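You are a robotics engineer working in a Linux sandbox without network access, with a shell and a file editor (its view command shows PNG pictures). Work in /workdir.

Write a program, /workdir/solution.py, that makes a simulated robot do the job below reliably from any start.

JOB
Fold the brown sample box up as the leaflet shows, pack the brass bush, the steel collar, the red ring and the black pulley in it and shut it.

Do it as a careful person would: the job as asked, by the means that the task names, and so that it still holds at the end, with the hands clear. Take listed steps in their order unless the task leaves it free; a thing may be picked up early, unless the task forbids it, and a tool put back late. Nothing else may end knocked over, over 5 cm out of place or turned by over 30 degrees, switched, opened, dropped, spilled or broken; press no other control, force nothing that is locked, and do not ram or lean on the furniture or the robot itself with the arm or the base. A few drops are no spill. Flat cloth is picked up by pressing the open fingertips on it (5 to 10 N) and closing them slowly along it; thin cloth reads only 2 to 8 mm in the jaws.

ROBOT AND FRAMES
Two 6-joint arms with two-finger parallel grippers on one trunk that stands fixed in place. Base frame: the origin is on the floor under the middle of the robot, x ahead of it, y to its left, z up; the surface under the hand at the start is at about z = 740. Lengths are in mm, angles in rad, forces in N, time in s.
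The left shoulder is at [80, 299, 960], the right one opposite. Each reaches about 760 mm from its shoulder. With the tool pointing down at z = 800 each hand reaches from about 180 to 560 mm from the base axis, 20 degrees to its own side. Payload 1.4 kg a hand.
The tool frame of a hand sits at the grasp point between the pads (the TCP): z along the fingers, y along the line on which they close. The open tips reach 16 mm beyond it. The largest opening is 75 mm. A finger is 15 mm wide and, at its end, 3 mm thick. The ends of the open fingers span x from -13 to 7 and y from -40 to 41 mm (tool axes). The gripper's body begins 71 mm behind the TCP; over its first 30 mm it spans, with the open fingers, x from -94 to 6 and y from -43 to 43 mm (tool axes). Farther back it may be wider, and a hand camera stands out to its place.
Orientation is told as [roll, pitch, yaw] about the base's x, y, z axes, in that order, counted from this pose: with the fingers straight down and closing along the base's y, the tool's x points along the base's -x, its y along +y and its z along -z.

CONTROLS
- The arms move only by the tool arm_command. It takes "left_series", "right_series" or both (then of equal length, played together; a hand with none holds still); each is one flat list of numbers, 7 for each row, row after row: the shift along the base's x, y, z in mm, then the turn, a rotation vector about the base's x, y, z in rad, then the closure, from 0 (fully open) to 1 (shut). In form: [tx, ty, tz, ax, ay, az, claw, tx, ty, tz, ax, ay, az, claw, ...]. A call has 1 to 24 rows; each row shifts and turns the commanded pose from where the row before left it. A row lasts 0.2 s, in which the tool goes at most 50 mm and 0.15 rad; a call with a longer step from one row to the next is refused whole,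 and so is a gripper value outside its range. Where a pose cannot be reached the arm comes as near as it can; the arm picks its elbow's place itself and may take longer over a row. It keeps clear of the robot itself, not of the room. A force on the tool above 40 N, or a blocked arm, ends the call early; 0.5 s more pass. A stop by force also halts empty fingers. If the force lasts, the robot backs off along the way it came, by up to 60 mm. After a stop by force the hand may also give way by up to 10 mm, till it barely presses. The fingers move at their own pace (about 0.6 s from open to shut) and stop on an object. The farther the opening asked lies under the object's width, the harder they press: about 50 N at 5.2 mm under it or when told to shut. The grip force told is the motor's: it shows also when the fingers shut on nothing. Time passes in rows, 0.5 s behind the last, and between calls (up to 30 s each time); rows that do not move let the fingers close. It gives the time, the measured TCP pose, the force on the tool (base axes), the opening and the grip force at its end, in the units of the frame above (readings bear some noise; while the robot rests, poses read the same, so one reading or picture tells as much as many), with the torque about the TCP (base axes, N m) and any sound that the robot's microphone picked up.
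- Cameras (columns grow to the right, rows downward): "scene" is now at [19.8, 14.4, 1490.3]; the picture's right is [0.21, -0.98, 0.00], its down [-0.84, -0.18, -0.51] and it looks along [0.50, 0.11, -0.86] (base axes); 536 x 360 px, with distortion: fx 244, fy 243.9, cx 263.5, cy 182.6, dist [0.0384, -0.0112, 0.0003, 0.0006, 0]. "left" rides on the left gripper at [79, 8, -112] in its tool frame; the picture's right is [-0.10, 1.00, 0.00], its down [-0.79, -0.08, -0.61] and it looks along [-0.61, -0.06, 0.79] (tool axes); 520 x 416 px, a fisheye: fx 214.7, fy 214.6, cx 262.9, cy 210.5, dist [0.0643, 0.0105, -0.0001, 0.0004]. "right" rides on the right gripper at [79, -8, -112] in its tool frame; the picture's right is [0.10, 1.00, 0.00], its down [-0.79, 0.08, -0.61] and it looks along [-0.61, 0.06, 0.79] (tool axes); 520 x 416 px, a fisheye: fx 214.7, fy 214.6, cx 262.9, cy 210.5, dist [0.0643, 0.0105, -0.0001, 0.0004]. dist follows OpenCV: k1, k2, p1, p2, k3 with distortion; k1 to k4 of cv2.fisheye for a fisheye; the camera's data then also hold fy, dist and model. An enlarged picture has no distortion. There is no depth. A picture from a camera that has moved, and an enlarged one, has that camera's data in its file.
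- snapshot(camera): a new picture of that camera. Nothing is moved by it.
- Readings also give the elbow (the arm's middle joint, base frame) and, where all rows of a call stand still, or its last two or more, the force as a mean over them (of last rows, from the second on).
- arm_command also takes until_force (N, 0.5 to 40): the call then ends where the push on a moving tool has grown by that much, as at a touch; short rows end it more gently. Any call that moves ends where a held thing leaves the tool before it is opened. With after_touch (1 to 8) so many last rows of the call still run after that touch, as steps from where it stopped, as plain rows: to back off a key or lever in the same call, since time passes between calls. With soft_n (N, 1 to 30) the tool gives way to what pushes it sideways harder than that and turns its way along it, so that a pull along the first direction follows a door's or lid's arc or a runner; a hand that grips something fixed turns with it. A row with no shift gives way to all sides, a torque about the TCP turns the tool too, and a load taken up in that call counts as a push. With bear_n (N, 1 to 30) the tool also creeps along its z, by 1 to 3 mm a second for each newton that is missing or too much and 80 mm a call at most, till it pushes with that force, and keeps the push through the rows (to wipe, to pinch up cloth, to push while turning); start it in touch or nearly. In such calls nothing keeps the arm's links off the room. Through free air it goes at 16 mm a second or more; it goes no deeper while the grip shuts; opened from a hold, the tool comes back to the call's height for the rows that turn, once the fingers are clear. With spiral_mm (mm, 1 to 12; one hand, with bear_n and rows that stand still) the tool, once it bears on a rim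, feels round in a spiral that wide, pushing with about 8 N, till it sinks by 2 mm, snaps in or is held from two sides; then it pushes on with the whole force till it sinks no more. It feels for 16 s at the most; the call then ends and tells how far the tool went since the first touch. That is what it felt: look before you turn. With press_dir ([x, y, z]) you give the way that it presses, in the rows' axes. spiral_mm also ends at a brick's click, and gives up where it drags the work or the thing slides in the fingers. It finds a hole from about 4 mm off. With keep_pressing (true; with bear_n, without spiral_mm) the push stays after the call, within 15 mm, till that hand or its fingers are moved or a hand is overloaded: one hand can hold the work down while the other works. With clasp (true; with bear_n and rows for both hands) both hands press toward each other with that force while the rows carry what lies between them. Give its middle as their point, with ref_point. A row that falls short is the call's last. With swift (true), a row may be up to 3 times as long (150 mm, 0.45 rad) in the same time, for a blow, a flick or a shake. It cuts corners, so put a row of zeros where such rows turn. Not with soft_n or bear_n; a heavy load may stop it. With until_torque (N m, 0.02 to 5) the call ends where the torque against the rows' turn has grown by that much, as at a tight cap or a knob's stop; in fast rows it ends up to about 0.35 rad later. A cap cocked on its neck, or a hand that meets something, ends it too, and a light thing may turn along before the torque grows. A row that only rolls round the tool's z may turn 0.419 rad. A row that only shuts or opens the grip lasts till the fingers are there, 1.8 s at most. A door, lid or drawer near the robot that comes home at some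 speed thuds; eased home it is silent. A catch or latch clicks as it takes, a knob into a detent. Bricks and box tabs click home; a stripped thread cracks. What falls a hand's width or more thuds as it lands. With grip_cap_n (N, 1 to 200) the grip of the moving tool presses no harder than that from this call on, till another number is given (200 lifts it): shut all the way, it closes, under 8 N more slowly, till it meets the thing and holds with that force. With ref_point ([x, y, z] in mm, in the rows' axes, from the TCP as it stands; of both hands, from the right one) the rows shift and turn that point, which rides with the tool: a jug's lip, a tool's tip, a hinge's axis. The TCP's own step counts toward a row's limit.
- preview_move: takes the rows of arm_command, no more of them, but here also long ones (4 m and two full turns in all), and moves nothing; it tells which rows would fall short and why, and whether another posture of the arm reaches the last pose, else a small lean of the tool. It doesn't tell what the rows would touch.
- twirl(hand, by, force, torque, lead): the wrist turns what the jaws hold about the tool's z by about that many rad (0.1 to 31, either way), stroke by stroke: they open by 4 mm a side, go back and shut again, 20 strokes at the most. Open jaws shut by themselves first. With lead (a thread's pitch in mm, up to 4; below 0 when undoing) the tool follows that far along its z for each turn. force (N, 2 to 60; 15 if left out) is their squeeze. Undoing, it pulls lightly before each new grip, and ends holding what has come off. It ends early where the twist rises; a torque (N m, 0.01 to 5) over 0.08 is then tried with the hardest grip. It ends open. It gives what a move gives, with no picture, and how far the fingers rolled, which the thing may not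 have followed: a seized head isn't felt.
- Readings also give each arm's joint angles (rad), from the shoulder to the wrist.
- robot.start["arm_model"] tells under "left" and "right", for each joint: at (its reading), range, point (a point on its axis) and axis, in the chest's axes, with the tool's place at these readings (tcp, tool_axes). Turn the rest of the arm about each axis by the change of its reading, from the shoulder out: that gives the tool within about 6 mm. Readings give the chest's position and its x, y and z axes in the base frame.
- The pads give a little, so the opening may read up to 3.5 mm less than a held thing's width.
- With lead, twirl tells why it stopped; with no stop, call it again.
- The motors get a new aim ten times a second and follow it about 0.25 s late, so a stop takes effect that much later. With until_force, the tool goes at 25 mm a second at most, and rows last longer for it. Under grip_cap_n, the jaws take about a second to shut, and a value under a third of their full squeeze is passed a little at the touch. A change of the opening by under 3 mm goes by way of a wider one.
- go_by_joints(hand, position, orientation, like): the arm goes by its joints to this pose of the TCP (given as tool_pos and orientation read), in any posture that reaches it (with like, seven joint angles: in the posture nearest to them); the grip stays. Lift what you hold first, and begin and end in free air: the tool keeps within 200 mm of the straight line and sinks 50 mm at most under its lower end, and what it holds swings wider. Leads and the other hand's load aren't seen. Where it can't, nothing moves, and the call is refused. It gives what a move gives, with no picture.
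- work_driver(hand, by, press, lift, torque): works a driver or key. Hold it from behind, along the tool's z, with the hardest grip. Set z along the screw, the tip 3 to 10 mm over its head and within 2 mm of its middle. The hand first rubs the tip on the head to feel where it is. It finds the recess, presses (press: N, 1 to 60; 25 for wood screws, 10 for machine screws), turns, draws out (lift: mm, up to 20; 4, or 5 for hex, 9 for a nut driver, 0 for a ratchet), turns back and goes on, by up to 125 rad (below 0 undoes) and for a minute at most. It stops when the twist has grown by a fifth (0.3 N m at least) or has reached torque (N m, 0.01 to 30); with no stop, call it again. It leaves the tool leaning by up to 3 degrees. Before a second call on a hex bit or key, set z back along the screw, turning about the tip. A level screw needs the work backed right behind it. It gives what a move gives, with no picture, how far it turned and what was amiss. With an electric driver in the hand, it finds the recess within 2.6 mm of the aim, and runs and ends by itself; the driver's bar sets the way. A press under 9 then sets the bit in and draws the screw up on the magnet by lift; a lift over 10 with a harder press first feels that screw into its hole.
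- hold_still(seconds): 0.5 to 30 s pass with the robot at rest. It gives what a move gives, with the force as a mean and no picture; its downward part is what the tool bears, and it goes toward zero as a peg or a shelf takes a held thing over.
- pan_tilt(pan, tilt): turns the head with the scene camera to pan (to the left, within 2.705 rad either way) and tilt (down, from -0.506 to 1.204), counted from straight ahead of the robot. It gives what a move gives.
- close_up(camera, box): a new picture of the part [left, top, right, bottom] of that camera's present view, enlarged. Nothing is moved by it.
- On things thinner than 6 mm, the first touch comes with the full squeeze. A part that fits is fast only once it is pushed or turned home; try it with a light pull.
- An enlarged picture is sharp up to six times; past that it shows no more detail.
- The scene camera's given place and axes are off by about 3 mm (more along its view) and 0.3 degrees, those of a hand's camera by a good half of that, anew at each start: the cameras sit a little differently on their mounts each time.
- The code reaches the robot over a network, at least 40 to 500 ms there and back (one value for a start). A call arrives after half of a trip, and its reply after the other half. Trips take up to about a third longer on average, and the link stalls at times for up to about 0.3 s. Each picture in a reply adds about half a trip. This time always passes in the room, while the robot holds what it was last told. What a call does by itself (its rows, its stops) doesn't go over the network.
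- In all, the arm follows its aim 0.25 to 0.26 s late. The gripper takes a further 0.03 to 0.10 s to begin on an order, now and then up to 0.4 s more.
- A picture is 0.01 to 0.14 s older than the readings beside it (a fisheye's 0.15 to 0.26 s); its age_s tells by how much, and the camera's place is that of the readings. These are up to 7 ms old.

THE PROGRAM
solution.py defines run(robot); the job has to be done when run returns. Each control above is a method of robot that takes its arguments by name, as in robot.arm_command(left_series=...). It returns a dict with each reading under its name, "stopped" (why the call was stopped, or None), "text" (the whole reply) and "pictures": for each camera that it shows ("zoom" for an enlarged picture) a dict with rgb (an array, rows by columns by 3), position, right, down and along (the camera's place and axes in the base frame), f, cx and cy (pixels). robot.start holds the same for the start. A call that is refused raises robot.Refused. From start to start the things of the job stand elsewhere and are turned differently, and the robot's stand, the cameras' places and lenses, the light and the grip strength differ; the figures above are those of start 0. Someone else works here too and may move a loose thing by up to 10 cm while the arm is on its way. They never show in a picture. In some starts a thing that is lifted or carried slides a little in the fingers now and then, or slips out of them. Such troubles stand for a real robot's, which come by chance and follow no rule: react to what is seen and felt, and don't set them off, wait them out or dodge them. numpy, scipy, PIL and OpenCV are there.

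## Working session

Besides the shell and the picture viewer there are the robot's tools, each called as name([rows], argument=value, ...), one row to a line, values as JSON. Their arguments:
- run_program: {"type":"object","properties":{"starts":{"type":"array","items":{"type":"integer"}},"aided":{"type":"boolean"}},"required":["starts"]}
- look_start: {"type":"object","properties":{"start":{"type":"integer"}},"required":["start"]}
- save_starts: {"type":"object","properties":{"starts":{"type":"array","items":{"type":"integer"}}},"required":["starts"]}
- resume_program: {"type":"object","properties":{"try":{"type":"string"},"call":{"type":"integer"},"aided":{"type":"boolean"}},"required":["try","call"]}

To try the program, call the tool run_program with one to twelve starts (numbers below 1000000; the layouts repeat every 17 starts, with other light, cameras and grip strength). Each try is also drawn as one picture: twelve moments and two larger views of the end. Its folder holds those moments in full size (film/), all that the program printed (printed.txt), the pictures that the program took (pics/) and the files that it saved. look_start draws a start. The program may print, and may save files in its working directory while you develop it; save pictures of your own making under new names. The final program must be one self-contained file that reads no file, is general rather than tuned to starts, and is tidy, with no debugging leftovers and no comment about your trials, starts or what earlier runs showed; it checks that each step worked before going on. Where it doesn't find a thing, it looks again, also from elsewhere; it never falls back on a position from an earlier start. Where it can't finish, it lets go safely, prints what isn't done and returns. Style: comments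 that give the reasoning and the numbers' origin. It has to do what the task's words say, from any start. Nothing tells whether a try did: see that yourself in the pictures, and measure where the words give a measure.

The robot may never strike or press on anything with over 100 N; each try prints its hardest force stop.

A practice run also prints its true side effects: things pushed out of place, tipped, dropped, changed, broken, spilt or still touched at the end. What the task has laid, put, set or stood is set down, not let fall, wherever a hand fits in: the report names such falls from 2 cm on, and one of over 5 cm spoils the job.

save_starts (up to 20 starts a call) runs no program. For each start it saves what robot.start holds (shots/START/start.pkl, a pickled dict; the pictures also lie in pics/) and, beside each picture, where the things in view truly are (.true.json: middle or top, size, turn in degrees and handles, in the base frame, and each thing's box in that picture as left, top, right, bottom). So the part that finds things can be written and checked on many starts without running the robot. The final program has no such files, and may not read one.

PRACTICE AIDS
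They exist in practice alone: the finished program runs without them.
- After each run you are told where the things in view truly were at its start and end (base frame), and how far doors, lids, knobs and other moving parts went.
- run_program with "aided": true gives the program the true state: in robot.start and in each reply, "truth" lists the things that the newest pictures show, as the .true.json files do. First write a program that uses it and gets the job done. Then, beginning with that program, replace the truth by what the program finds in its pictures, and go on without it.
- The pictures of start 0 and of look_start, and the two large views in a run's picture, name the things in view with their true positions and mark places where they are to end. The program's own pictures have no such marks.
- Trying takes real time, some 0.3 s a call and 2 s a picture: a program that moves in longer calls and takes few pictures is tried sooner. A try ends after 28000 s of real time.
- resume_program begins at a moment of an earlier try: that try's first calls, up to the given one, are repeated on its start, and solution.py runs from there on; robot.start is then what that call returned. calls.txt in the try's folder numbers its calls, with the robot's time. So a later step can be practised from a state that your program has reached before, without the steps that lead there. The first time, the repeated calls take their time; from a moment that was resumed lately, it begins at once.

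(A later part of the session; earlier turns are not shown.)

```bash
cd /workdir; cat dev/core.py
```

```text
import cv2
import numpy as np
from scipy.spatial import cKDTree
from scipy.spatial.transform import Rotation

rad, deg = np.radians, np.degrees
X, Y, Z = np.eye(3)
HANDS = ('left', 'right')
TABLE = 740.0   # height of the bench top, from the job sheet
CARD = 3.0      # thickness of the board


# ---------------------------------------------------------------- small geometry

def unit(v):
    return v / (np.linalg.norm(v, axis=-1, keepdims=True) + 1e-12)


def turn(axis, angle):
    """Rotation matrix about a unit axis."""
    c, s = np.cos(angle), np.sin(angle)
    x, y, z = axis
    k = 1 - c
    return np.array([[c + x * x * k, x * y * k - z * s, x * z * k + y * s],
                     [y * x * k + z * s, c + y * y * k, y * z * k - x * s],
                     [z * x * k - y * s, z * y * k + x * s, c + z * z * k]])


def from_vector(v):
    angle = np.linalg.norm(v)
    return turn(np.asarray(v) / angle, angle) if angle > 1e-12 else np.eye(3)


def to_vector(R):
    return Rotation.from_matrix(R).as_rotvec()


def in_polygon(poly, pts):
    a, b, y = poly, np.roll(poly, -1, 0), pts[:, 1:2]
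    rise = np.where(b[:, 1] == a[:, 1], 1e-9, b[:, 1] - a[:, 1])
    cross = ((a[:, 1] > y) != (b[:, 1] > y)) & (pts[:, :1] < a[:, 0] + (b[:, 0] - a[:, 0]) * (y - a[:, 1]) / rise)
    return cross.sum(1) % 2 == 1


# ---------------------------------------------------------------- the box

class Panel:
    """One flat piece of the blank. Its hinge runs through `at`; `out` points from there into the piece."""

    def __init__(self, parent, at, out, outline):
        self.parent = parent
        self.at, self.out = np.array([*at, 0.]), np.array([*out, 0.])
        self.axis = np.cross(self.out, Z)
        self.poly = np.array(outline, float)
        self.width = ((self.poly - self.at[:2]) @ self.out[:2]).max()
        pts, normals = [], []
        for a, b in zip(self.poly, np.roll(self.poly, -1, 0)):
            length = np.linalg.norm(b - a)
            if length > 8:
                n = max(1, round(length / 6))
                pts += [[*(a + (b - a) * (i + .5) / n), 0] for i in range(n)]
                normals += [[(b - a)[1] / length, (a - b)[0] / length, 0]] * n
        self.rim, self.rim_normal = np.array(pts), np.array(normals)
        low, high = self.poly.min(0) + 2, self.poly.max(0)
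        grid = np.mgrid[low[0]:high[0]:9, low[1]:high[1]:9].reshape(2, -1).T
        grid = grid[in_polygon(self.poly, grid)]
        self.face = np.c_[grid, np.zeros(len(grid))]


def cut_pattern():
    """The blank as measured on enlarged pictures (mm). Origin: middle of the floor; v runs toward the lid."""
    def both(half):
        return half + [(-u, v) for u, v in half[::-1]]

    p = {'floor': Panel(None, (0, 0), (0, 1), both([(91.5, -76.5), (91.5, 76.5)])),
         'front': Panel('floor', (0, -76.5), (0, -1), both([(91.5, -125), (91.5, -76.5)])),
         'top': Panel('front', (0, -125), (0, -1), both([(89, -131), (89, -125)])),
         'inner': Panel('top', (0, -131), (0, -1), both(
             [(33.5, -178), (35.5, -181), (65.5, -181), (67.5, -178), (86.3, -178), (88.7, -131)])),
         'back': Panel('floor', (0, 76.5), (0, 1), both([(91.5, 76.5), (91.5, 125)])),
         'lid': Panel('back', (0, 125), (0, 1), both([(87.5, 125), (87.5, 268)])),
         'flap': Panel('lid', (0, 268), (0, 1), both([(82, 268), (71, 307)]))}
    for s, k in ((1, '+'), (-1, '-')):
        def side(outline):
            return [(s * u, v) for u, v in outline][::s]

        p['side' + k] = Panel('floor', (s * 91.5, 0), (s, 0), side(
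            [(91.5, -73.5), (139.5, -73.5), (139.5, 73.5), (91.5, 73.5)]))
        p['front ear' + k] = Panel('side' + k, (s * 116, -73.5), (0, -1), side(
            [(94.5, -133.5), (128, -133.5), (137.5, -113.5), (137.5, -73.5), (94.5, -73.5)]))
        p['back ear' + k] = Panel('side' + k, (s * 116, 73.5), (0, 1), side(
            [(94.5, 73.5), (137.5, 73.5), (137.5, 108.3), (128, 128.3), (94.5, 128.3)]))
        p['wing' + k] = Panel('lid', (s * 87.5, 210), (s, 0), side(
            [(87.5, 130.5), (95, 132), (103, 138), (116, 153), (127, 175), (127, 245), (87.5, 260)]))
    return p


PANELS = cut_pattern()
HINGES = list(PANELS)[1:]


def ancestry(name):
    return [] if name == 'floor' else [name] + ancestry(PANELS[name].parent)


def place_panels(pose, angles):
    """For each panel (R, t) that takes points of the flat pattern (z = 0 mid-card) to the base frame."""
    frames = {'floor': (turn(Z, pose[2]), np.array([pose[0], pose[1], TABLE + CARD / 2]))}
    for name in HINGES:
        p = PANELS[name]
        R, t = frames[p.parent]
        fold = turn(p.axis, rad(angles[name]))
        frames[name] = R @ fold, t + R @ (p.at - fold @ p.at)
    return frames


def card_depth(frames, eye, pts):
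    """How far along the ray from the eye through each point card is first met, in mm past that point."""
    rays = pts - eye
    far = np.linalg.norm(rays, axis=1)
    depth = np.full(len(pts), np.inf)
    for name, (R, t) in frames.items():
        o, d = (eye - t) @ R, rays @ R
        k = (np.sign(o[2]) * CARD / 2 - o[2]) / np.where(abs(d[:, 2]) < 1e-9, 1e-9, d[:, 2])
        hit = (k > 0) & in_polygon(PANELS[name].poly, o[:2] + d[:, :2] * k[:, None])
        depth[hit] = np.minimum(depth[hit], ((k - 1) * far)[hit])
    return depth


# ---------------------------------------------------------------- the arms

class Chain:
    """Kinematics of one arm from robot.start['arm_model']; its third entry is a joint this arm lacks."""
    USED = [0, 1, 3, 4, 5, 6]

    def __init__(self, model, chest):
        self.at, self.range = np.array(model['at'])[self.USED], np.array(model['range'])[self.USED]
        self.point = np.array(model['point'])[self.USED] + chest
        self.axis = unit(np.array(model['axis'])[self.USED])
        self.tcp = np.array(model['tcp']) + chest
        self.R = Rotation.from_matrix(np.array(model['tool_axes']).T).as_matrix()

    def forward(self, q):
        """TCP, tool axes, and a point on and the direction of every joint's axis."""
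        R, t, points, axes = np.eye(3), np.zeros(3), np.empty((6, 3)), np.empty((6, 3))
        for i in range(6):
            points[i], axes[i] = R @ self.point[i] + t, R @ self.axis[i]
            R = R @ turn(self.axis[i], q[i] - self.at[i])
            t = points[i] - R @ self.point[i]
        return R @ self.tcp + t, R @ self.R, points, axes

    def inverse(self, p, R, q):
        """Joint angles nearest to q for a tool pose, and the miss in mm (200 mm stand for 1 rad)."""
        for _ in range(40):
            p1, R1, points, axes = self.forward(q)
            miss = np.r_[p - p1, 200 * to_vector(R @ R1.T)]
            if np.linalg.norm(miss) < 0.05:
                break
            J = np.c_[np.cross(axes, p1 - points), 200 * axes].T
            step = np.linalg.solve(J.T @ J + 25 * np.eye(6), J.T @ miss)
            q, before = np.clip(q + step * min(1, 0.5 / abs(step).max()), *self.range.T), q
            if abs(q - before).max() < 1e-4:
                break
        return q, np.linalg.norm(miss)


def read_pose(reply, hand):
    R = Rotation.from_euler('xyz', reply[hand + '_orientation']).as_matrix() @ np.diag([-1., 1, -1])
    return np.array(reply[hand + '_tool_pos']), R


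# ---------------------------------------------------------------- pictures

class View:
    """A picture with its camera. `tint` is about +0.3 on brown card, 0 on grey and -0.3 on the green bench."""

    def __init__(self, picture, grey=None):
        self.data = picture
        self.eye = np.array(picture['position'], float)
        self.R = Rotation.from_matrix(np.array([picture[k] for k in ('right', 'down', 'along')]).T).as_matrix()
        self.rgb = cv2.GaussianBlur(picture['rgb'].astype(np.float32), (0, 0), 0.7)
        r, g, b = np.moveaxis(self.rgb + 8, 2, 0)
        tint = np.log(r / np.sqrt(g * b))
        if grey is None:
            # Each camera has its own colour cast; the card is the commonest warm colour in a wide view.
            count, bins = np.histogram(tint[r > 50], np.arange(0.18, 0.5, 0.02))
            grey = bins[count.argmax()] + 0.01 - 0.3
        self.grey, self.tint = grey, (tint - grey).astype(np.float32)
        self.warmth = (r * np.exp(-grey) - (g + b) / 2).astype(np.float32)
        self.shade = np.log(r + g + b).astype(np.float32)

    def project(self, pts):
        d = self.data
        x, y, z = np.moveaxis((pts - self.eye) @ self.R, -1, 0)
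        k = d.get('dist')
        if d.get('model') == 'fisheye':
            r = np.hypot(x, y) + 1e-9
            t = np.arctan2(r, z)
            scale = t * (1 + k[0] * t ** 2 + k[1] * t ** 4 + k[2] * t ** 6 + k[3] * t ** 8) / r
            a, b = x * scale, y * scale
        else:
            a, b = x / np.maximum(z, 1), y / np.maximum(z, 1)
            if d.get('model') == 'radial':
                r2 = np.minimum(a * a + b * b, 3)
                scale = 1 + k[0] * r2 + k[1] * r2 ** 2 + k[4] * r2 ** 3
                a, b = (a * scale + 2 * k[2] * a * b + k[3] * (r2 + 2 * a * a),
                        b * scale + k[2] * (r2 + 2 * b * b) + 2 * k[3] * a * b)
        return np.stack([d['f'] * a + d['cx'], d.get('fy', d['f']) * b + d['cy']], -1)

    @staticmethod
    def sample(plane, px):
        """Values of an image plane at pixel positions of shape (n, m, 2); NaN outside the picture."""
        px = px.astype(np.float32)
        return cv2.remap(plane, px[..., 0], px[..., 1], cv2.INTER_LINEAR, borderValue=np.nan)


def outline(view, frames):
    """Visible points on the card's edges: owner panel, place, pixel, outward image normal, bench behind?"""
    owner, pts, out, face = [], [], [], []
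    for i, (name, (R, t)) in enumerate(frames.items()):
        p = PANELS[name]
        owner += [i] * len(p.rim)
        pts.append(p.rim @ R.T + t)
        out.append(p.rim_normal @ R.T)
        face.append(np.tile(R[:, 2], (len(p.rim), 1)))
    owner, pts, out, face = np.array(owner), np.concatenate(pts), np.concatenate(out), np.concatenate(face)
    ray, along = unit(pts - view.eye), np.cross(face, out)
    across = unit(np.cross(along, ray))
    across *= np.sign((across * out).sum(1))[:, None]
    # Of the two corners of the cut edge, the one that sticks out farther makes the outline.
    pts = pts + face * np.sign((face * across).sum(1))[:, None] * CARD / 2
    behind = np.minimum(card_depth(frames, view.eye, pts + across), card_depth(frames, view.eye, pts + 5 * across))
    keep = (behind > 12) & (card_depth(frames, view.eye, pts - across) > -8) & (abs((along * ray).sum(1)) < 0.95)
    owner, pts, across, along, behind = owner[keep], pts[keep], across[keep], along[keep], behind[keep]
    px = view.project(pts)
    tangent = unit(view.project(pts + along) - px)
    normal = np.c_[tangent[:, 1], -tangent[:, 0]]
    normal *= np.sign((normal * (view.project(pts + across) - px)).sum(1))[:, None]
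    return owner, pts, px, normal, np.isinf(behind)


def edge_strength(view, px, normal, free, reach):
    """Evidence (0..1) for a card edge at each half pixel within `reach` along the normals."""
    offsets = np.arange(-reach - 3, reach + 3.01, 0.5)
    line = px[:, None] + offsets[None, :, None] * normal[:, None]
    tint, warmth, shade = (view.sample(plane, line) for plane in (view.tint, view.warmth, view.shade))
    with np.errstate(invalid='ignore'):
        inside_card = tint[:, :-12] > 0.15
        step = (warmth[:, 4:-8] - warmth[:, 8:-4]) / (abs(warmth[:, :-12]) + abs(warmth[:, 12:]) + 15)
        on_bench = np.where(inside_card & (tint[:, 12:] < -0.1), step, 0)
        on_card = np.where(inside_card & (tint[:, 12:] > 0.15), abs(shade[:, 4:-8] - shade[:, 8:-4]) * 3, 0)
    return offsets[6:-6], np.nan_to_num(np.where(free[:, None], on_bench, on_card))


class Tracker:
    """Kalman filter over the box (place, turn, 14 creases) and the errors of both arms and the head camera.

    An arm's error is a set of joint offsets: a lasting part, and a part that holds near the last look only
    (play and sag change with the posture). So a look from a hand gives that hand's place relative to the box.
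    """
    POSE, ANGLES, HEAD = slice(0, 3), slice(3, 17), slice(17, 23)
    LASTING = {'left': slice(23, 29), 'right': slice(29, 35)}
    LOCAL = {'left': slice(35, 41), 'right': slice(41, 47)}
    LOCAL_SPREAD = np.array([.005, .005, .008, .015, .015, .015])

    def __init__(self, chains):
        self.chains = chains
        self.x = np.zeros(47)
        # The job sheet's figures: head camera 3 mm and 0.3 degrees, hands 2 to 6 degrees in all.
        self.P = np.diag(np.r_[20, 20, .1, [.3] * 14, [3] * 3, [.005] * 3, [.02, .03, .03, .05, .03, .03] * 2,
                               self.LOCAL_SPREAD, self.LOCAL_SPREAD] ** 2)
        self.grey = {}

    @property
    def pose(self):
        return self.x[self.POSE]

    @property
    def angles(self):
        return dict(zip(HINGES, self.x[self.ANGLES]))

    def frames(self, **changed):
        return place_panels(self.pose, {**self.angles, **changed})

    def offsets(self, hand):
        return self.x[self.LASTING[hand]] + self.x[self.LOCAL[hand]]

    def forget(self, index, value, spread):
        self.x[index] = value
        self.P[index, :] = self.P[:, index] = 0
        self.P[index, index] = np.square(spread)

    def set_angle(self, name, value, spread):
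        self.forget(3 + HINGES.index(name), value, spread)

    def spread(self, name):
        i = 3 + HINGES.index(name)
        return np.sqrt(self.P[i, i])

    def loosen(self, mm, turned):
        self.P[[0, 1, 2], [0, 1, 2]] += np.square([mm, mm, turned])

    def view(self, picture, camera, q=None):
        """Wrap a new picture; q: the joint readings of the hand that carries the camera."""
        view = View(picture, self.grey.get(camera))
        self.grey[camera] = view.grey
        view.camera, view.q, view.given = camera, q, (view.eye, view.R)
        if camera in HANDS:
            self.forget(np.r_[self.LOCAL[camera]], 0, self.LOCAL_SPREAD)
        self.correct(view)
        return view

    def correct(self, view):
        eye, R = view.given
        if view.camera in HANDS:
            chain = self.chains[view.camera]
            p0, R0 = chain.forward(view.q)[:2]
            p1, R1, view.points, view.axes = chain.forward(view.q + self.offsets(view.camera))
            view.eye, view.R = p1 + R1 @ R0.T @ (eye - p0), R1 @ R0.T @ R
        else:
            view.eye, view.R = eye + self.x[self.HEAD][:3], from_vector(self.x[self.HEAD][3:]) @ R

    def jacobian(self, view, frames, owner, pts, px, normal):
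        """How far each outline point moves along its image normal for a unit change of each state."""
        g = np.stack([((view.project(pts + 0.1 * e) - px) * normal).sum(1) / 0.1 for e in np.eye(3)], 1)

        def swing(point, axis):
            return (np.cross(axis, pts - point) * g).sum(1)

        J = np.zeros((len(pts), len(self.x)))
        J[:, :2], J[:, 2] = g[:, :2], swing(frames['floor'][1], Z)
        for i, name in enumerate(HINGES):
            R, t = frames[name]
            carried = np.array([name in ancestry(other) for other in PANELS])[owner]
            J[:, 3 + i] = carried * rad(swing(R @ PANELS[name].at + t, R @ PANELS[name].axis))
        if view.camera in HANDS:
            J[:, self.LASTING[view.camera]] = J[:, self.LOCAL[view.camera]] = np.stack(
                [-swing(p, a) for p, a in zip(view.points, view.axes)], 1)
        else:
            J[:, self.HEAD] = -np.c_[g, np.stack([swing(view.eye, e) for e in np.eye(3)], 1)]
        return J

    def fit(self, view, reaches=(24, 16, 10, 6, 4, 3, 2)):
        """Pull the model onto the edges in the picture; returns the share and number of edge points met."""
        x0, weight0 = self.x.copy(), np.linalg.inv(self.P)
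        for reach in reaches:
            self.correct(view)
            frames = self.frames()
            owner, pts, px, normal, free = outline(view, frames)
            if len(pts) < 10:
                self.x = x0
                return 0, 0
            offsets, strength = edge_strength(view, px, normal, free, reach)
            best = (strength * np.exp(-(offsets / (1.5 * reach)) ** 2)).argmax(1).clip(2, len(offsets) - 3)
            near = np.take_along_axis(strength, best[:, None] + np.arange(-2, 3), 1)
            peak = (near - near[:, 2:3] / 2).clip(0)
            error = offsets[best] + 0.5 * (peak @ np.arange(-2, 3)) / (peak.sum(1) + 1e-9)
            # Card on card is a faint cue that creases and shadows mimic: trust it only close up, and less.
            trust = (near[:, 2] > 0.15) * np.where(free, 1, 0.3 * (reach <= 6))
            J = self.jacobian(view, frames, owner, pts, px, normal)
            sigma, step = max(reach / 3, 0.8), np.zeros(len(x0))
            for _ in range(6):
                # Neighbouring points share their errors, so four of them count as one.
                w = trust / (1 + ((error - J @ step) / (1.5 * sigma)) ** 2) ** 2 / sigma ** 2 / 4
                information = J.T @ (J * w[:, None]) + weight0
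                step = np.linalg.solve(information, J.T @ (w * error) - weight0 @ (self.x - x0))
            self.x = self.x + step
        self.P = np.linalg.inv(information)
        self.correct(view)
        met = (trust > 0) & (abs(error - J @ step) < 1.5)
        # A point that should be card but shows bench, or the other way round, speaks against the fit.
        with np.errstate(invalid='ignore'):
            tint = view.sample(view.tint, px[:, None] + np.array([-4, 4])[None, :, None] * normal[:, None])
            wrong = (tint[:, 0] < -0.15) | (free & (tint[:, 1] > 0.2))
        return met.sum() / max(1, met.sum() + (wrong & ~met).sum()), int((met & free).sum())

    def search(self, view, centre, radius, turns):
        """Coarse place and turn of the box from its colour: card inside the outline, none just outside."""
        frames = place_panels((0, 0, 0), self.angles)
        inner = np.concatenate([PANELS[n].face @ R.T + t for n, (R, t) in frames.items()])[::4]
        outer = np.concatenate([(PANELS[n].rim + 12 * PANELS[n].rim_normal) @ R.T + t
                                for n, (R, t) in frames.items()])
        evidence = np.clip(view.tint / 0.2, -1, 1)
        best = (-np.inf, None)
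        for pitch, spin in ((12, turns), (4, rad([-4, -2, 0, 2, 4]))):
            shifts = np.mgrid[-radius:radius + 1:pitch, -radius:radius + 1:pitch, :1].reshape(3, -1).T + [*centre, 0]
            for yaw in spin + (0 if best[1] is None else best[1][2]):
                R = turn(Z, yaw)
                rim = outer[np.isinf(card_depth(frames, (view.eye - [*centre, 0]) @ R, outer))][::2]
                seen = [np.nan_to_num(view.sample(evidence, view.project(p @ R.T + shifts[:, None])))
                        for p in (inner, rim)]
                score = seen[0].mean(1) - seen[1].mean(1)
                if score.max() > best[0]:
                    best = score.max(), np.r_[shifts[score.argmax(), :2], yaw]
            centre, radius = best[1][:2], 12
        self.forget(np.arange(3), best[1], [8, 8, 0.04])
        return best[0]
```

```bash
cd /workdir; cat dev/mot.py; cat dev/exp023.py; cat dev/dbg.py dev/last.sh dev/geo.py
```

```text
import numpy as np, pickle, sys
from kin import *
from cam import project
HANDS=('left','right')
np.set_printoptions(precision=1,suppress=True,linewidth=170)
LOG=open('log.txt','w')
def log(*a): print(*a,file=LOG,flush=True)
KP=np.array([80,80,80,10,10,10.])
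TIP=np.array([0,0,16.])
SHORT={'right side':'s+','left side':'s-','right front ear':'fe+','left front ear':'fe-','right back ear':'be+','left back ear':'be-','front wall':'F','wall top':'T','inner wall':'I','back wall':'B','lid':'L','lid flap':'fl','right lid wing':'w+','left lid wing':'w-'}
class Bot:
    def __init__(s,robot,start=0):
        s.robot=robot;s.r=robot.start
        st=pickle.load(open(f'/workdir/shots/{start}/start.pkl','rb'));s.sc=st['pictures']['scene']
        s.kin={h:Kin(st['arm_model'][h],np.array(st['chest position'])) for h in HANDS}
        cal=pickle.load(open('/workdir/dev/cal.pkl','rb'));s.dq={h:cal[start,h][:6] for h in HANDS}
        s.cmd={h:s.read(h) for h in HANDS}
        s.claw={h:float(np.clip(1-s.r[h+'_grip_width']/75,0,1)) for h in HANDS}
        s.n=0;s.rec=[]
        if s.r['t']>0.5:
            import glob
            best=(1e9,)
            for f in sorted(glob.glob('/workdir/runs/*/cmd.pkl'))[-25:]:
                for c,cl,r,box in pickle.load(open(f,'rb')):
                    d=abs(r['t']-s.r['t'])*.2+sum(np.linalg.norm(np.array(r[h+'_tool_pos'])-s.r[h+'_tool_pos']) for h in HANDS)
                    if d<best[0]: best=(d,c,cl,box)
            log('resumed',best[0]);s.cmd,s.claw,s.box=best[1:]
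        s.T={};s.upd()
    def upd(s):
        T={t['name']:t for t in s.r.get('truth',[])};s.T.update(T)
        if 'brown sample box' in T:
            b=T['brown sample box'];s.box=np.array([*b['centre'][:2],np.radians(b['yaw'])]);s.boxt=b
    def state(s):
        b=s.boxt
        return f"box {b['centre'][0]:.0f},{b['centre'][1]:.0f},{b['centre'][2]-740:.0f} {b['yaw']:.0f} {b['tilt']} "+' '.join(f"{SHORT[n[17:]]}={t['now']:.0f}" for n,t in s.T.items() if 'now' in t and abs(t['now'])>.5)
    def B(s,u,v,z): return np.array([*s.box[:2],740.])+rod((0,0,1),s.box[2])@np.array([u,v,z],float)
    def toB(s,p): return rod((0,0,1),-s.box[2])@(p-[*s.box[:2],740.])
    def read(s,h): return np.array(s.r[h+'_tool_pos']),ori2R(s.r[h+'_orientation'])
    def q(s,h): return s.kin[h].ik(*s.read(h),np.array(s.r[h+'_joint angles'])[IDX])[0]
    def true(s,h,pt=TIP):
        p,R=s.kin[h].fk(s.q(h)+s.dq[h]);return p+R@pt,R
    def aim(s,h,X,R,pt=TIP,F=None,M=0):
        "reading that puts tool point pt truly at X"
        q,e=s.kin[h].ik(np.array(X,float)-R@pt,R,s.q(h))
        if e>1: log('  !! ik',h,round(e),q);raise SystemError('ik')
        if F is not None:
            p,Rq,J=s.kin[h].jac(q);F=np.array(F,float);q=q+J.T@np.r_[F,np.cross(Rq@pt,F)+M*1000]/1000/KP
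        return s.kin[h].fk(q-s.dq[h])
    def path(s,h,W,pt=TIP,claw=None,**kw):
        "W: list of (X,R,F)"
        return s.go(**{h:[(*s.aim(h,X,R,pt,F),claw) for X,R,F in W]},**kw)
    def V(s,u,v,z): return rod((0,0,1),s.box[2])@np.array([u,v,z],float)
    def rows(s,h,way,step,turn):
        p,R=s.cmd[h];c=s.claw[h];out=[]
        for w in way:
            p1=p if w[0] is None else np.array(w[0],float);R1=R if w[1] is None else w[1];c=c if len(w)<3 or w[2] is None else w[2]
            a=rlog(R1@R.T);n=int(max(1,np.ceil(np.linalg.norm(p1-p)/step),np.ceil(np.linalg.norm(a)/turn)))
            out+=[list((p1-p)/n)+list(a/n)+[c]]*n;p,R=p1,R1
        return out
    def go(s,step=40,turn=0.14,**kw):
        ser={h:s.rows(h,kw.pop(h),step,turn) for h in HANDS if h in kw}
        n=max(len(v) for v in ser.values())
        for h,v in ser.items(): v+=[[0]*6+[v[-1][6]]]*(n-len(v))
        for i in range(0,n,24):
            s.r=s.robot.arm_command(**{h+'_series':[float(x) for row in v[i:i+24] for x in row] for h,v in ser.items()},**kw);s.n+=1;s.upd()
            for h,v in ser.items():
                p,R=s.cmd[h]
                for row in v[i:i+24]: p=p+row[:3];R=rv(row[3:6])@R;s.claw[h]=row[6]
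                s.cmd[h]=(p,R)
            extra=[l for l in s.r['text'].split('\n') if not l.startswith(('t:','left_','right_','chest','head','left joints','right joints','stops so far'))]
            if extra: log('   >',' | '.join(extra)[:200])
            if 'out of reach' in s.r['text'] or (s.r['stopped'] and 'until_force' not in kw): raise SystemError('stop')
            for h in ser:
                if 'commanded pose is now the measured' in s.r['text'] or h+' hand out of reach' in s.r['text']: s.cmd[h]=s.read(h)
            s.rec.append((dict(s.cmd),dict(s.claw),{k:v for k,v in s.r.items() if k not in('pictures','text','truth')},s.box));pickle.dump(s.rec,open('cmd.pkl','wb'))
            if s.r['stopped']: return False
        return True
    def to(s,h,X,R,claw=None,pt=TIP,settle=0,tol=.8,**kw):
        p,Rr=s.aim(h,X,R,pt);s.go(**{h:[(p,Rr,claw)]},**kw)
        for _ in range(settle):
            pm,Rm=s.read(h);e=(p+Rr@pt)-(pm+Rm@pt)
            if np.linalg.norm(e)<tol: break
            s.go(**{h:[(s.cmd[h][0]+e,None)]})
    def shift(s,h,d,**kw): s.go(**{h:[(s.cmd[h][0]+d,None)]},**kw)
    def show(s,h,tag='',pt=TIP):
        p,R=s.read(h);pc,Rc=s.cmd[h];Rb=rod((0,0,1),-s.box[2])
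        log(s.n,tag,h[0],'tip',s.toB(s.true(h,pt)[0]),'cmd-',Rb@(pc-p),'F',Rb@s.r[h+'_force'],'w',s.r[h+'_grip_width'],s.state())
    def zoom(s,X,half):
        p=s.sc;c=project(p,X);w=half*p['f']/np.linalg.norm(np.array(X)-p['position'])
        r=s.robot.close_up(camera='scene',box=[float(c[0]-w),float(c[1]-w*.67),float(c[0]+w),float(c[1]+w*.67)]);s.n+=1
        s.r['truth']=r.get('truth',[]);s.upd()
    def snap(s,h):
        r=s.robot.snapshot(camera=h);s.n+=1;s.r['truth']=r.get('truth',[]);s.upd()
    def dump(s): pickle.dump(s.rec,open('rec.pkl','wb'))
def tool(yaw,lean,toward):
    "tool turned by yaw (deg) from the default, then its body leant by lean (deg) toward base direction toward (deg)"
    a=np.radians(toward);return rv(np.radians(lean)*np.array([-np.sin(a),np.cos(a),0]))@rv([0,0,np.radians(yaw)])@R0
def handzoom(b,h,pt,w=45):
    "close-up round tool point pt"
    sg=1 if h=='left' else -1
    p=dict(position=np.array([79,8*sg,-112.]),right=np.array([-.1*sg,.995,0]),down=np.array([-.786,-.079*sg,-.613]),along=np.array([-.61,-.061*sg,.79]),f=214.7,cx=262.9,cy=210.5,dist=[0.0643,0.0105,0,0],model='fisheye')
    c=project(p,pt);r=b.robot.close_up(camera=h,box=[float(c[0]-w),float(c[1]-w*.8),float(c[0]+w),float(c[1]+w*.8)]);b.n+=1
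import numpy as np, os, sys, pickle
sys.path.insert(0,'/workdir/dev')
from mot import *
Z=np.array([0,0,1.]);rad=np.radians
def drag(b,tgt,pts={'left':(0,-90),'right':(0,180)}):
    Rs={'left':tool(0,20,90),'right':tool(0,20,-90)};s0=b.box.copy()
    def P(pose,h,z): return np.array([*pose[:2],740+z])+rod((0,0,1),pose[2])@[*pts[h],0]
    b.go(**{h:[(*b.aim(h,P(s0,h,70),Rs[h]),1),(*b.aim(h,P(s0,h,18),Rs[h]),1)] for h in HANDS})
    b.go(**{h:[b.aim(h,P(s0,h,3),Rs[h],TIP,-6*Z)] for h in HANDS},step=4)
    def F(h):
        d=P(tgt,h,0)-P(s0,h,0);return 3.5*d/np.linalg.norm(d)-6*Z
    b.go(**{h:[b.aim(h,P(s0+(tgt-s0)*t,h,3),Rs[h],TIP,F(h)) for t in np.linspace(0,1,8)] for h in HANDS},step=15)
    b.go(**{h:[b.aim(h,P(tgt,h,3),Rs[h],TIP,-4*Z),b.aim(h,P(tgt,h,70),Rs[h])] for h in HANDS},step=15)
def roll(b,h,name,hinge,out,L,yaw,A,Fd=26,Mk=1.):
    B=b.B;V=b.V;hinge=np.array([*hinge,0.]);out=np.array([*out,0.]);o=V(*out);ax=np.cross(o,Z)
    H=B(*hinge);P=lambda r,z:H+o*r+Z*z;now=lambda:b.T['brown sample box '+name]['now']
    Rb=rv([0,0,np.arctan2(o[1],o[0])+yaw*np.pi/2])@R0;sg=np.sign(Rb[:,1]@o);Rt=lambda a:rv(rad(a)*ax)@Rb
    a0=now();pin=lambda w:np.array([0,-sg*w/2,16]);d=75-L+3
    b.to(h,P(-d,50),Rt(-4),0,pin(75),grip_cap_n=200);b.to(h,P(-d,14),Rt(-4),0,pin(75),settle=2);pass
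    b.go(**{h:[b.aim(h,P(-d,3),Rt(-3),pin(75),-4*Z)]},step=3)
    b.go(**{h:[b.aim(h,P(-d,3),Rt(-3),pin(75),-Fd*Z,-.3*ax)]},step=8)
    b.go(**{h:[(None,None,1),(None,None,1),(None,None,1),(None,None,1),(None,None,1)]},grip_cap_n=10);pass
    log('w',b.r[h+'_grip_width'],b.r[h+'_grip_force'],b.r[h+'_force']);res=[]
    for a in A:
        w=b.r[h+'_grip_width'];th=a*1.45+a0;M=Mk*.048*min(.158*th+1.75,.35*(th-a0)) if a>0 else 0
        b.go(**{h:[b.aim(h,P(-d,3),Rt(a),pin(w),-Fd*Z,M*ax)]},step=6,turn=.03,grip_cap_n=18)
        Rm=b.true(h)[1];res.append('%d:(%.0f w%.1f F%.0f,%.0f M%.2f|%.1f)'%(a,np.degrees(np.arcsin(sg*Rm[2,1])),b.r[h+'_grip_width'],np.array(b.r[h+'_force'])@o,b.r[h+'_force'][2],np.array(b.r[h+'_moment'])@ax,now()))
        if b.r[h+'_grip_width']<30: break
    log(*res);log(b.state());b.snap(h);
    w=b.r[h+'_grip_width'];b.go(**{h:[b.aim(h,P(-d,3),Rt(a),pin(w),-12*Z)]},step=10,grip_cap_n=3)
    b.go(**{h:[(*b.aim(h,P(-d-5,8),Rt(a),pin(75)),0)]},step=5,grip_cap_n=200);b.to(h,P(-d-20,80),Rt(a),0,pin(75));b.snap(h);log('released',b.state(),b.r['t'])
def pinch(b,h,name,hinge,out,L,yaw,top,pitch,hold=0,dx=-8):
    B=b.B;V=b.V;hinge=np.array([*hinge,1.5]);out=np.array([*out,0.]);o=V(*out);ax=np.cross(o,Z)
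    H=B(*hinge)+dx*o;P=lambda r,z:H+o*r+Z*z;now=lambda:b.T['brown sample box '+name]['now']
    Rb=rv(rad(pitch)*V(1,0,0))@rv([0,0,np.arctan2(o[1],o[0])+yaw*np.pi/2])@R0;sg=np.sign(Rb[:,1]@o);Rt=lambda a:rv(rad(a-90)*ax)@Rb
    po=lambda w:np.array([0,sg*w/2,16]);a0=now();a=max(a0+15,82);c,s=np.cos(rad(a)),np.sin(rad(a))
    e=L*np.array([np.cos(rad(a0)),np.sin(rad(a0))]);dep=min(36,(e[1]-2)/s);tip=e-dep*np.array([c,s])+6*np.array([s,-c*0])
    b.to(h,P(*(tip+60*np.array([c,s]))),Rt(a),1-45/75,po(45),grip_cap_n=200);b.to(h,P(*(tip+6*np.array([c,s]))),Rt(a),None,po(45),settle=1);b.snap(h)
    b.go(**{h:[b.aim(h,P(*tip),Rt(a),po(45))]},step=3)
    b.go(**{h:[(*b.aim(h,P(*tip),Rt(a),po(w),-2*Z),1-w/75) for w in (35,25,15,5)]})
    r=L-dep;pt=po(3)
    def arc(a,M,Fd=6):
        b.go(**{h:[(*b.aim(h,P(r*np.cos(rad(a)),r*np.sin(rad(a))),Rt(a),pt,-Fd*Z,M*ax),1)]},step=10,turn=.06)
        Rm=b.true(h)[1];res.append('%d:(%.0f w%.1f F%.0f,%.0f M%.2f|%.1f)'%(a,np.degrees(np.arctan2(-Rm[2,2],-Rm[:,2]@o)),b.r[h+'_grip_width'],np.array(b.r[h+'_force'])@o,b.r[h+'_force'][2],np.array(b.r[h+'_moment'])@ax,now()))
    res=[];M=lambda a:.048*min(.158*a+1.75,.35*(a-a0));arc(a,M(a));b.snap(h)
    try:
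        for a in np.linspace(a,top,int((top-a)/15)+2)[1:]: arc(a,M(a),4+M(a)/.18)
        if hold: b.robot.hold_still(seconds=hold)
        b.snap(h);arc(.58*top,0,2)
    finally: log(*res)
    a=.58*top;c,s=np.cos(rad(a)),np.sin(rad(a))
    b.go(**{h:[(*b.aim(h,P(r*c,r*s),Rt(a)),.6),(None,None,.6),(None,None,.6),b.aim(h,P(75*c,75*s),Rt(a))]},step=15);b.snap(h);log('released',b.state(),b.r['t'])
def roll3(b,h,name,hinge,out,L,yaw,A,Fd=10,dx=-8):
    B=b.B;V=b.V;hinge=np.array([*hinge,0.]);out=np.array([*out,0.]);o=V(*out);ax=np.cross(o,Z)
    H=B(*hinge)+dx*o;P=lambda r,z:H+o*r+Z*z;now=lambda:b.T['brown sample box '+name]['now']
    Rb=rv([0,0,np.arctan2(o[1],o[0])+yaw*np.pi/2])@R0;sg=np.sign(Rb[:,1]@o);Rt=lambda a:rv(rad(a)*ax)@Rb
    a0=now();pin=lambda w:np.array([0,-sg*w/2,16]);d=4
    b.to(h,P(-d,50),Rt(-2),.2,pin(60),grip_cap_n=200);b.to(h,P(-d,14),Rt(-2),.2,pin(60),settle=2)
    b.go(**{h:[b.aim(h,P(-d,3),Rt(-2),pin(60),-4*Z)]},step=3)
    b.go(**{h:[(*b.aim(h,P(-d,3),Rt(-2),pin(45),-Fd*Z),1)]+[(None,None,1)]*4},step=8,grip_cap_n=8)
    log('w',b.r[h+'_grip_width'],b.r[h+'_grip_force'],b.r[h+'_force']);res=[]
    try:
      for a in A:
        w=b.r[h+'_grip_width'];th=a+a0;M=.048*min(.158*th+1.75,.35*(th-a0))
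        b.go(**{h:[b.aim(h,P(0,3),Rt(a),pin(w),-Fd*Z,M*ax)]},step=10,turn=.05,grip_cap_n=10)
        Rm=b.true(h)[1];res.append('%d:(%.0f w%.1f F%.0f,%.0f M%.2f|%.1f)'%(a,np.degrees(np.arcsin(sg*Rm[2,1])),b.r[h+'_grip_width'],np.array(b.r[h+'_force'])@o,b.r[h+'_force'][2],np.array(b.r[h+'_moment'])@ax,now()))
        if b.r[h+'_grip_width']<20: break
    finally: log(*res);log(b.state())
    b.snap(h);w=b.r[h+'_grip_width'];b.go(**{h:[b.aim(h,P(0,3),Rt(10),pin(w),-3*Z)]},step=10)
    b.go(**{h:[(*b.aim(h,P(-8,8),Rt(10),pin(60)),.2)]},step=5,grip_cap_n=200);b.to(h,P(-8,70),Rt(0),.2,pin(60));b.snap(h);log('released',b.state(),b.r['t'])
def run(robot):
    b=Bot(robot);B=b.B;V=b.V;h='left'
    b.snap(h);log(b.state())
    roll3(b,h,'left side',(-91.5,0),(-1,0),48,-1,(10,20,30,40,50,55))
    pinch(b,h,'left side',(-91.5,0),(-1,0),48,-1,100,0)
    pinch(b,h,'left side',(-91.5,0),(-1,0),48,-1,100,0,hold=15)
    pinch(b,h,'left side',(-91.5,0),(-1,0),48,-1,125,0)
    pinch(b,h,'left side',(-91.5,0),(-1,0),48,-1,148,0)
from core import *
def overlay(view,frames,k=1):
    im=cv2.resize(view.data['rgb'],None,fx=k,fy=k,interpolation=cv2.INTER_CUBIC).copy()
    o,p,px,n,free=outline(view,frames)
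    for a,f in zip((px+.5)*k-.5,free):
        if np.all(abs(a)<5000): cv2.circle(im,tuple((a*16).astype(int)),14,(0,255,255) if f else (255,0,255),-1,cv2.LINE_AA,4)
    return im
def sheet(ims,cols,scale=1,f='/workdir/v/a.png'):
    h=max(i.shape[0] for i in ims);w=max(i.shape[1] for i in ims);W=np.zeros((h*-(-len(ims)//cols),w*cols,3),np.uint8)
    for k,i in enumerate(ims): W[k//cols*h:k//cols*h+i.shape[0],k%cols*w:k%cols*w+i.shape[1]]=i
    cv2.imwrite(f,cv2.resize(W,None,fx=scale,fy=scale,interpolation=cv2.INTER_AREA)[...,::-1])
#!/bin/bash
d=$(ls -d /workdir/runs/* | tail -1); echo $d; cat $d/log.txt | tail -n ${3:-40} | cut -c1-600
python3 /workdir/dev/m.py ${1:-3} ${2:-1} $(ls $d/pics/*.png | grep -v 000_ | tail -n ${4:-12})
import numpy as np
from scipy.spatial import cKDTree
from kin import *
def _box(x0,x1,y0,y1,z0,z1,d=12):
    g=np.stack(np.meshgrid(*[np.linspace(a,b,max(2,int(np.ceil(abs(b-a)/d))+1)) for a,b in((x0,x1),(y0,y1),(z0,z1))],indexing='ij'),-1)
    m=np.ones(g.shape[:3],bool);m[1:-1,1:-1,1:-1]=False
    return g[m]
def cloud(w):
    P=[]
    for s in (1,-1):
        for z in (16,10,4,-2,-9,-17,-25,-33,-42,-50,-58):
            xl=np.interp(-z,[-16,9,33,50],[-6,-28,-50,-94]);th=np.interp(-z,[-16,8,46],[2.5,6.5,27])
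            for x in np.linspace(xl,6,max(2,int((6-xl)/10)+1)):
                P+=[(x,s*w/2,z),(x,s*(w/2+th),z)]
    P=[np.array(P),_box(-94,6,-45,45,-83,-58),_box(6,95,-12,12,-128,-110),_box(62,98,-22,22,-130,-98)]
    a=np.arange(12)*np.pi/6
    for z in range(-95,-200,-15): P.append(np.c_[-44.5+32*np.cos(a),32*np.sin(a),np.full(12,z)])
    return np.concatenate(P)
def hand(p,R,w): return cloud(w)@R.T+p
def gap(a,b): return cKDTree(a).query(b)[0].min()
from boxm import PAN,frames,inside
def _fill(n):
    p=PAN[n]['poly'];lo,hi=p.min(0),p.max(0)
    g=np.stack(np.meshgrid(np.arange(lo[0]+1,hi[0],7),np.arange(lo[1]+1,hi[1],7)),-1).reshape(-1,2)
    e=np.concatenate([np.linspace(a,b,int(np.linalg.norm(b-a)/6)+2) for a,b in zip(p,np.roll(p,-1,0))])
    g=np.r_[g[inside(p,g)],e];return np.c_[g,np.zeros(len(g))]
FILL={n:_fill(n) for n in PAN}
def panels(pose,ang,names):
    F=frames(pose,ang);return np.concatenate([FILL[n]@F[n][0].T+F[n][1] for n in names])
```

View /workdir/start0/pics/000_scene.png

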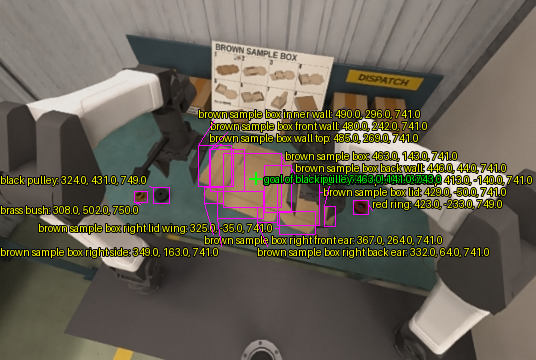

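```bash
cd /workdir; ls -l --time-style=full-iso runs/005_start0 runs/005_start10 | cut -c30-; ls -l --time-style=full-iso runs/005_start0/pics runs/005_start10/pics | cut -c30- | sed -n '1,4p;$p'; tail -2 runs/005_start0/calls.txt | cut -c1-200; cat dev/t7.py; cat runs/021_start0/log.txt | cut -c1-400
```

```text
1439 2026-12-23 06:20:07.333431613 +0000 cal.pkl
2237 1970-01-01 00:00:00.000000000 +0000 calls.txt
4096 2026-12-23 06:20:33.273430448 +0000 film
3026 1970-01-01 00:00:00.000000000 +0000 film.png
4096 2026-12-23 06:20:07.219304142 +0000 pics
2705 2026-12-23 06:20:26.410996598 +0000 printed.txt
1405 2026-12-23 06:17:46.544767132 +0000 solution.py



2321 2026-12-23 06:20:00.953431900 +0000 cal.pkl
2231 1970-01-01 00:00:00.000000000 +0000 calls.txt
4096 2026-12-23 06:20:22.173430947 +0000 film
8288 1970-01-01 00:00:00.000000000 +0000 film.png
4096 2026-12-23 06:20:00.890846596 +0000 pics
3372 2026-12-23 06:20:14.189431305 +0000 printed.txt
1405 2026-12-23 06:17:46.439114558 +0000 solution.py


73 1970-01-01 00:00:00.000000000 +0000 000_left.json
61 1970-01-01 00:00:00.000000000 +0000 000_left.png
24 1970-01-01 00:00:00.000000000 +0000 109_right.png
105 162.7 s arm_command
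106 164.0 s arm_command
import sys,pickle,json,glob,time;sys.path.insert(0,'dev')
from dbg import *
np.set_printoptions(precision=1,suppress=True,linewidth=170)
ims=[]
for s in range(17):
    st=pickle.load(open(f'shots/{s}/start.pkl','rb'));t0=time.time()
    b=[t for t in json.load(open(f'shots/{s}/pics/000_scene.true.json'))['things'] if t['name']=='brown sample box'][0]
    T=Tracker({h:Chain(st['arm_model'][h],np.array(st['chest position'])) for h in HANDS})
    v=T.view(st['pictures']['scene'],'scene');sc=T.search(v,(410,0),240,rad(np.arange(0,360,8)));t1=time.time();r=[T.fit(v,(6,4,3,2))]
    e=lambda:np.r_[T.pose[:2]-b['centre'][:2],(deg(T.pose[2])-b['yaw']+180)%360-180];e0=e()
    for h in HANDS:
        v=T.view(st['pictures'][h],h,np.array(st[h+'_joint angles'])[Chain.USED]);r.append(T.fit(v));ims.append(overlay(v,T.frames()))
    print(s,round(sc,2),e0,e(),[(round(a,2),n) for a,n in r],round(t1-t0,1),round(time.time()-t1,1))
sheet(ims[:12],4,.7)
resumed 0.699496692104084
w 70.2 7.5 [-2.6, 0.9, 23.6]
   > stopped in row 2 (left hand): the arm was blocked (hand on something outside); the commanded pose is now the measured one
```

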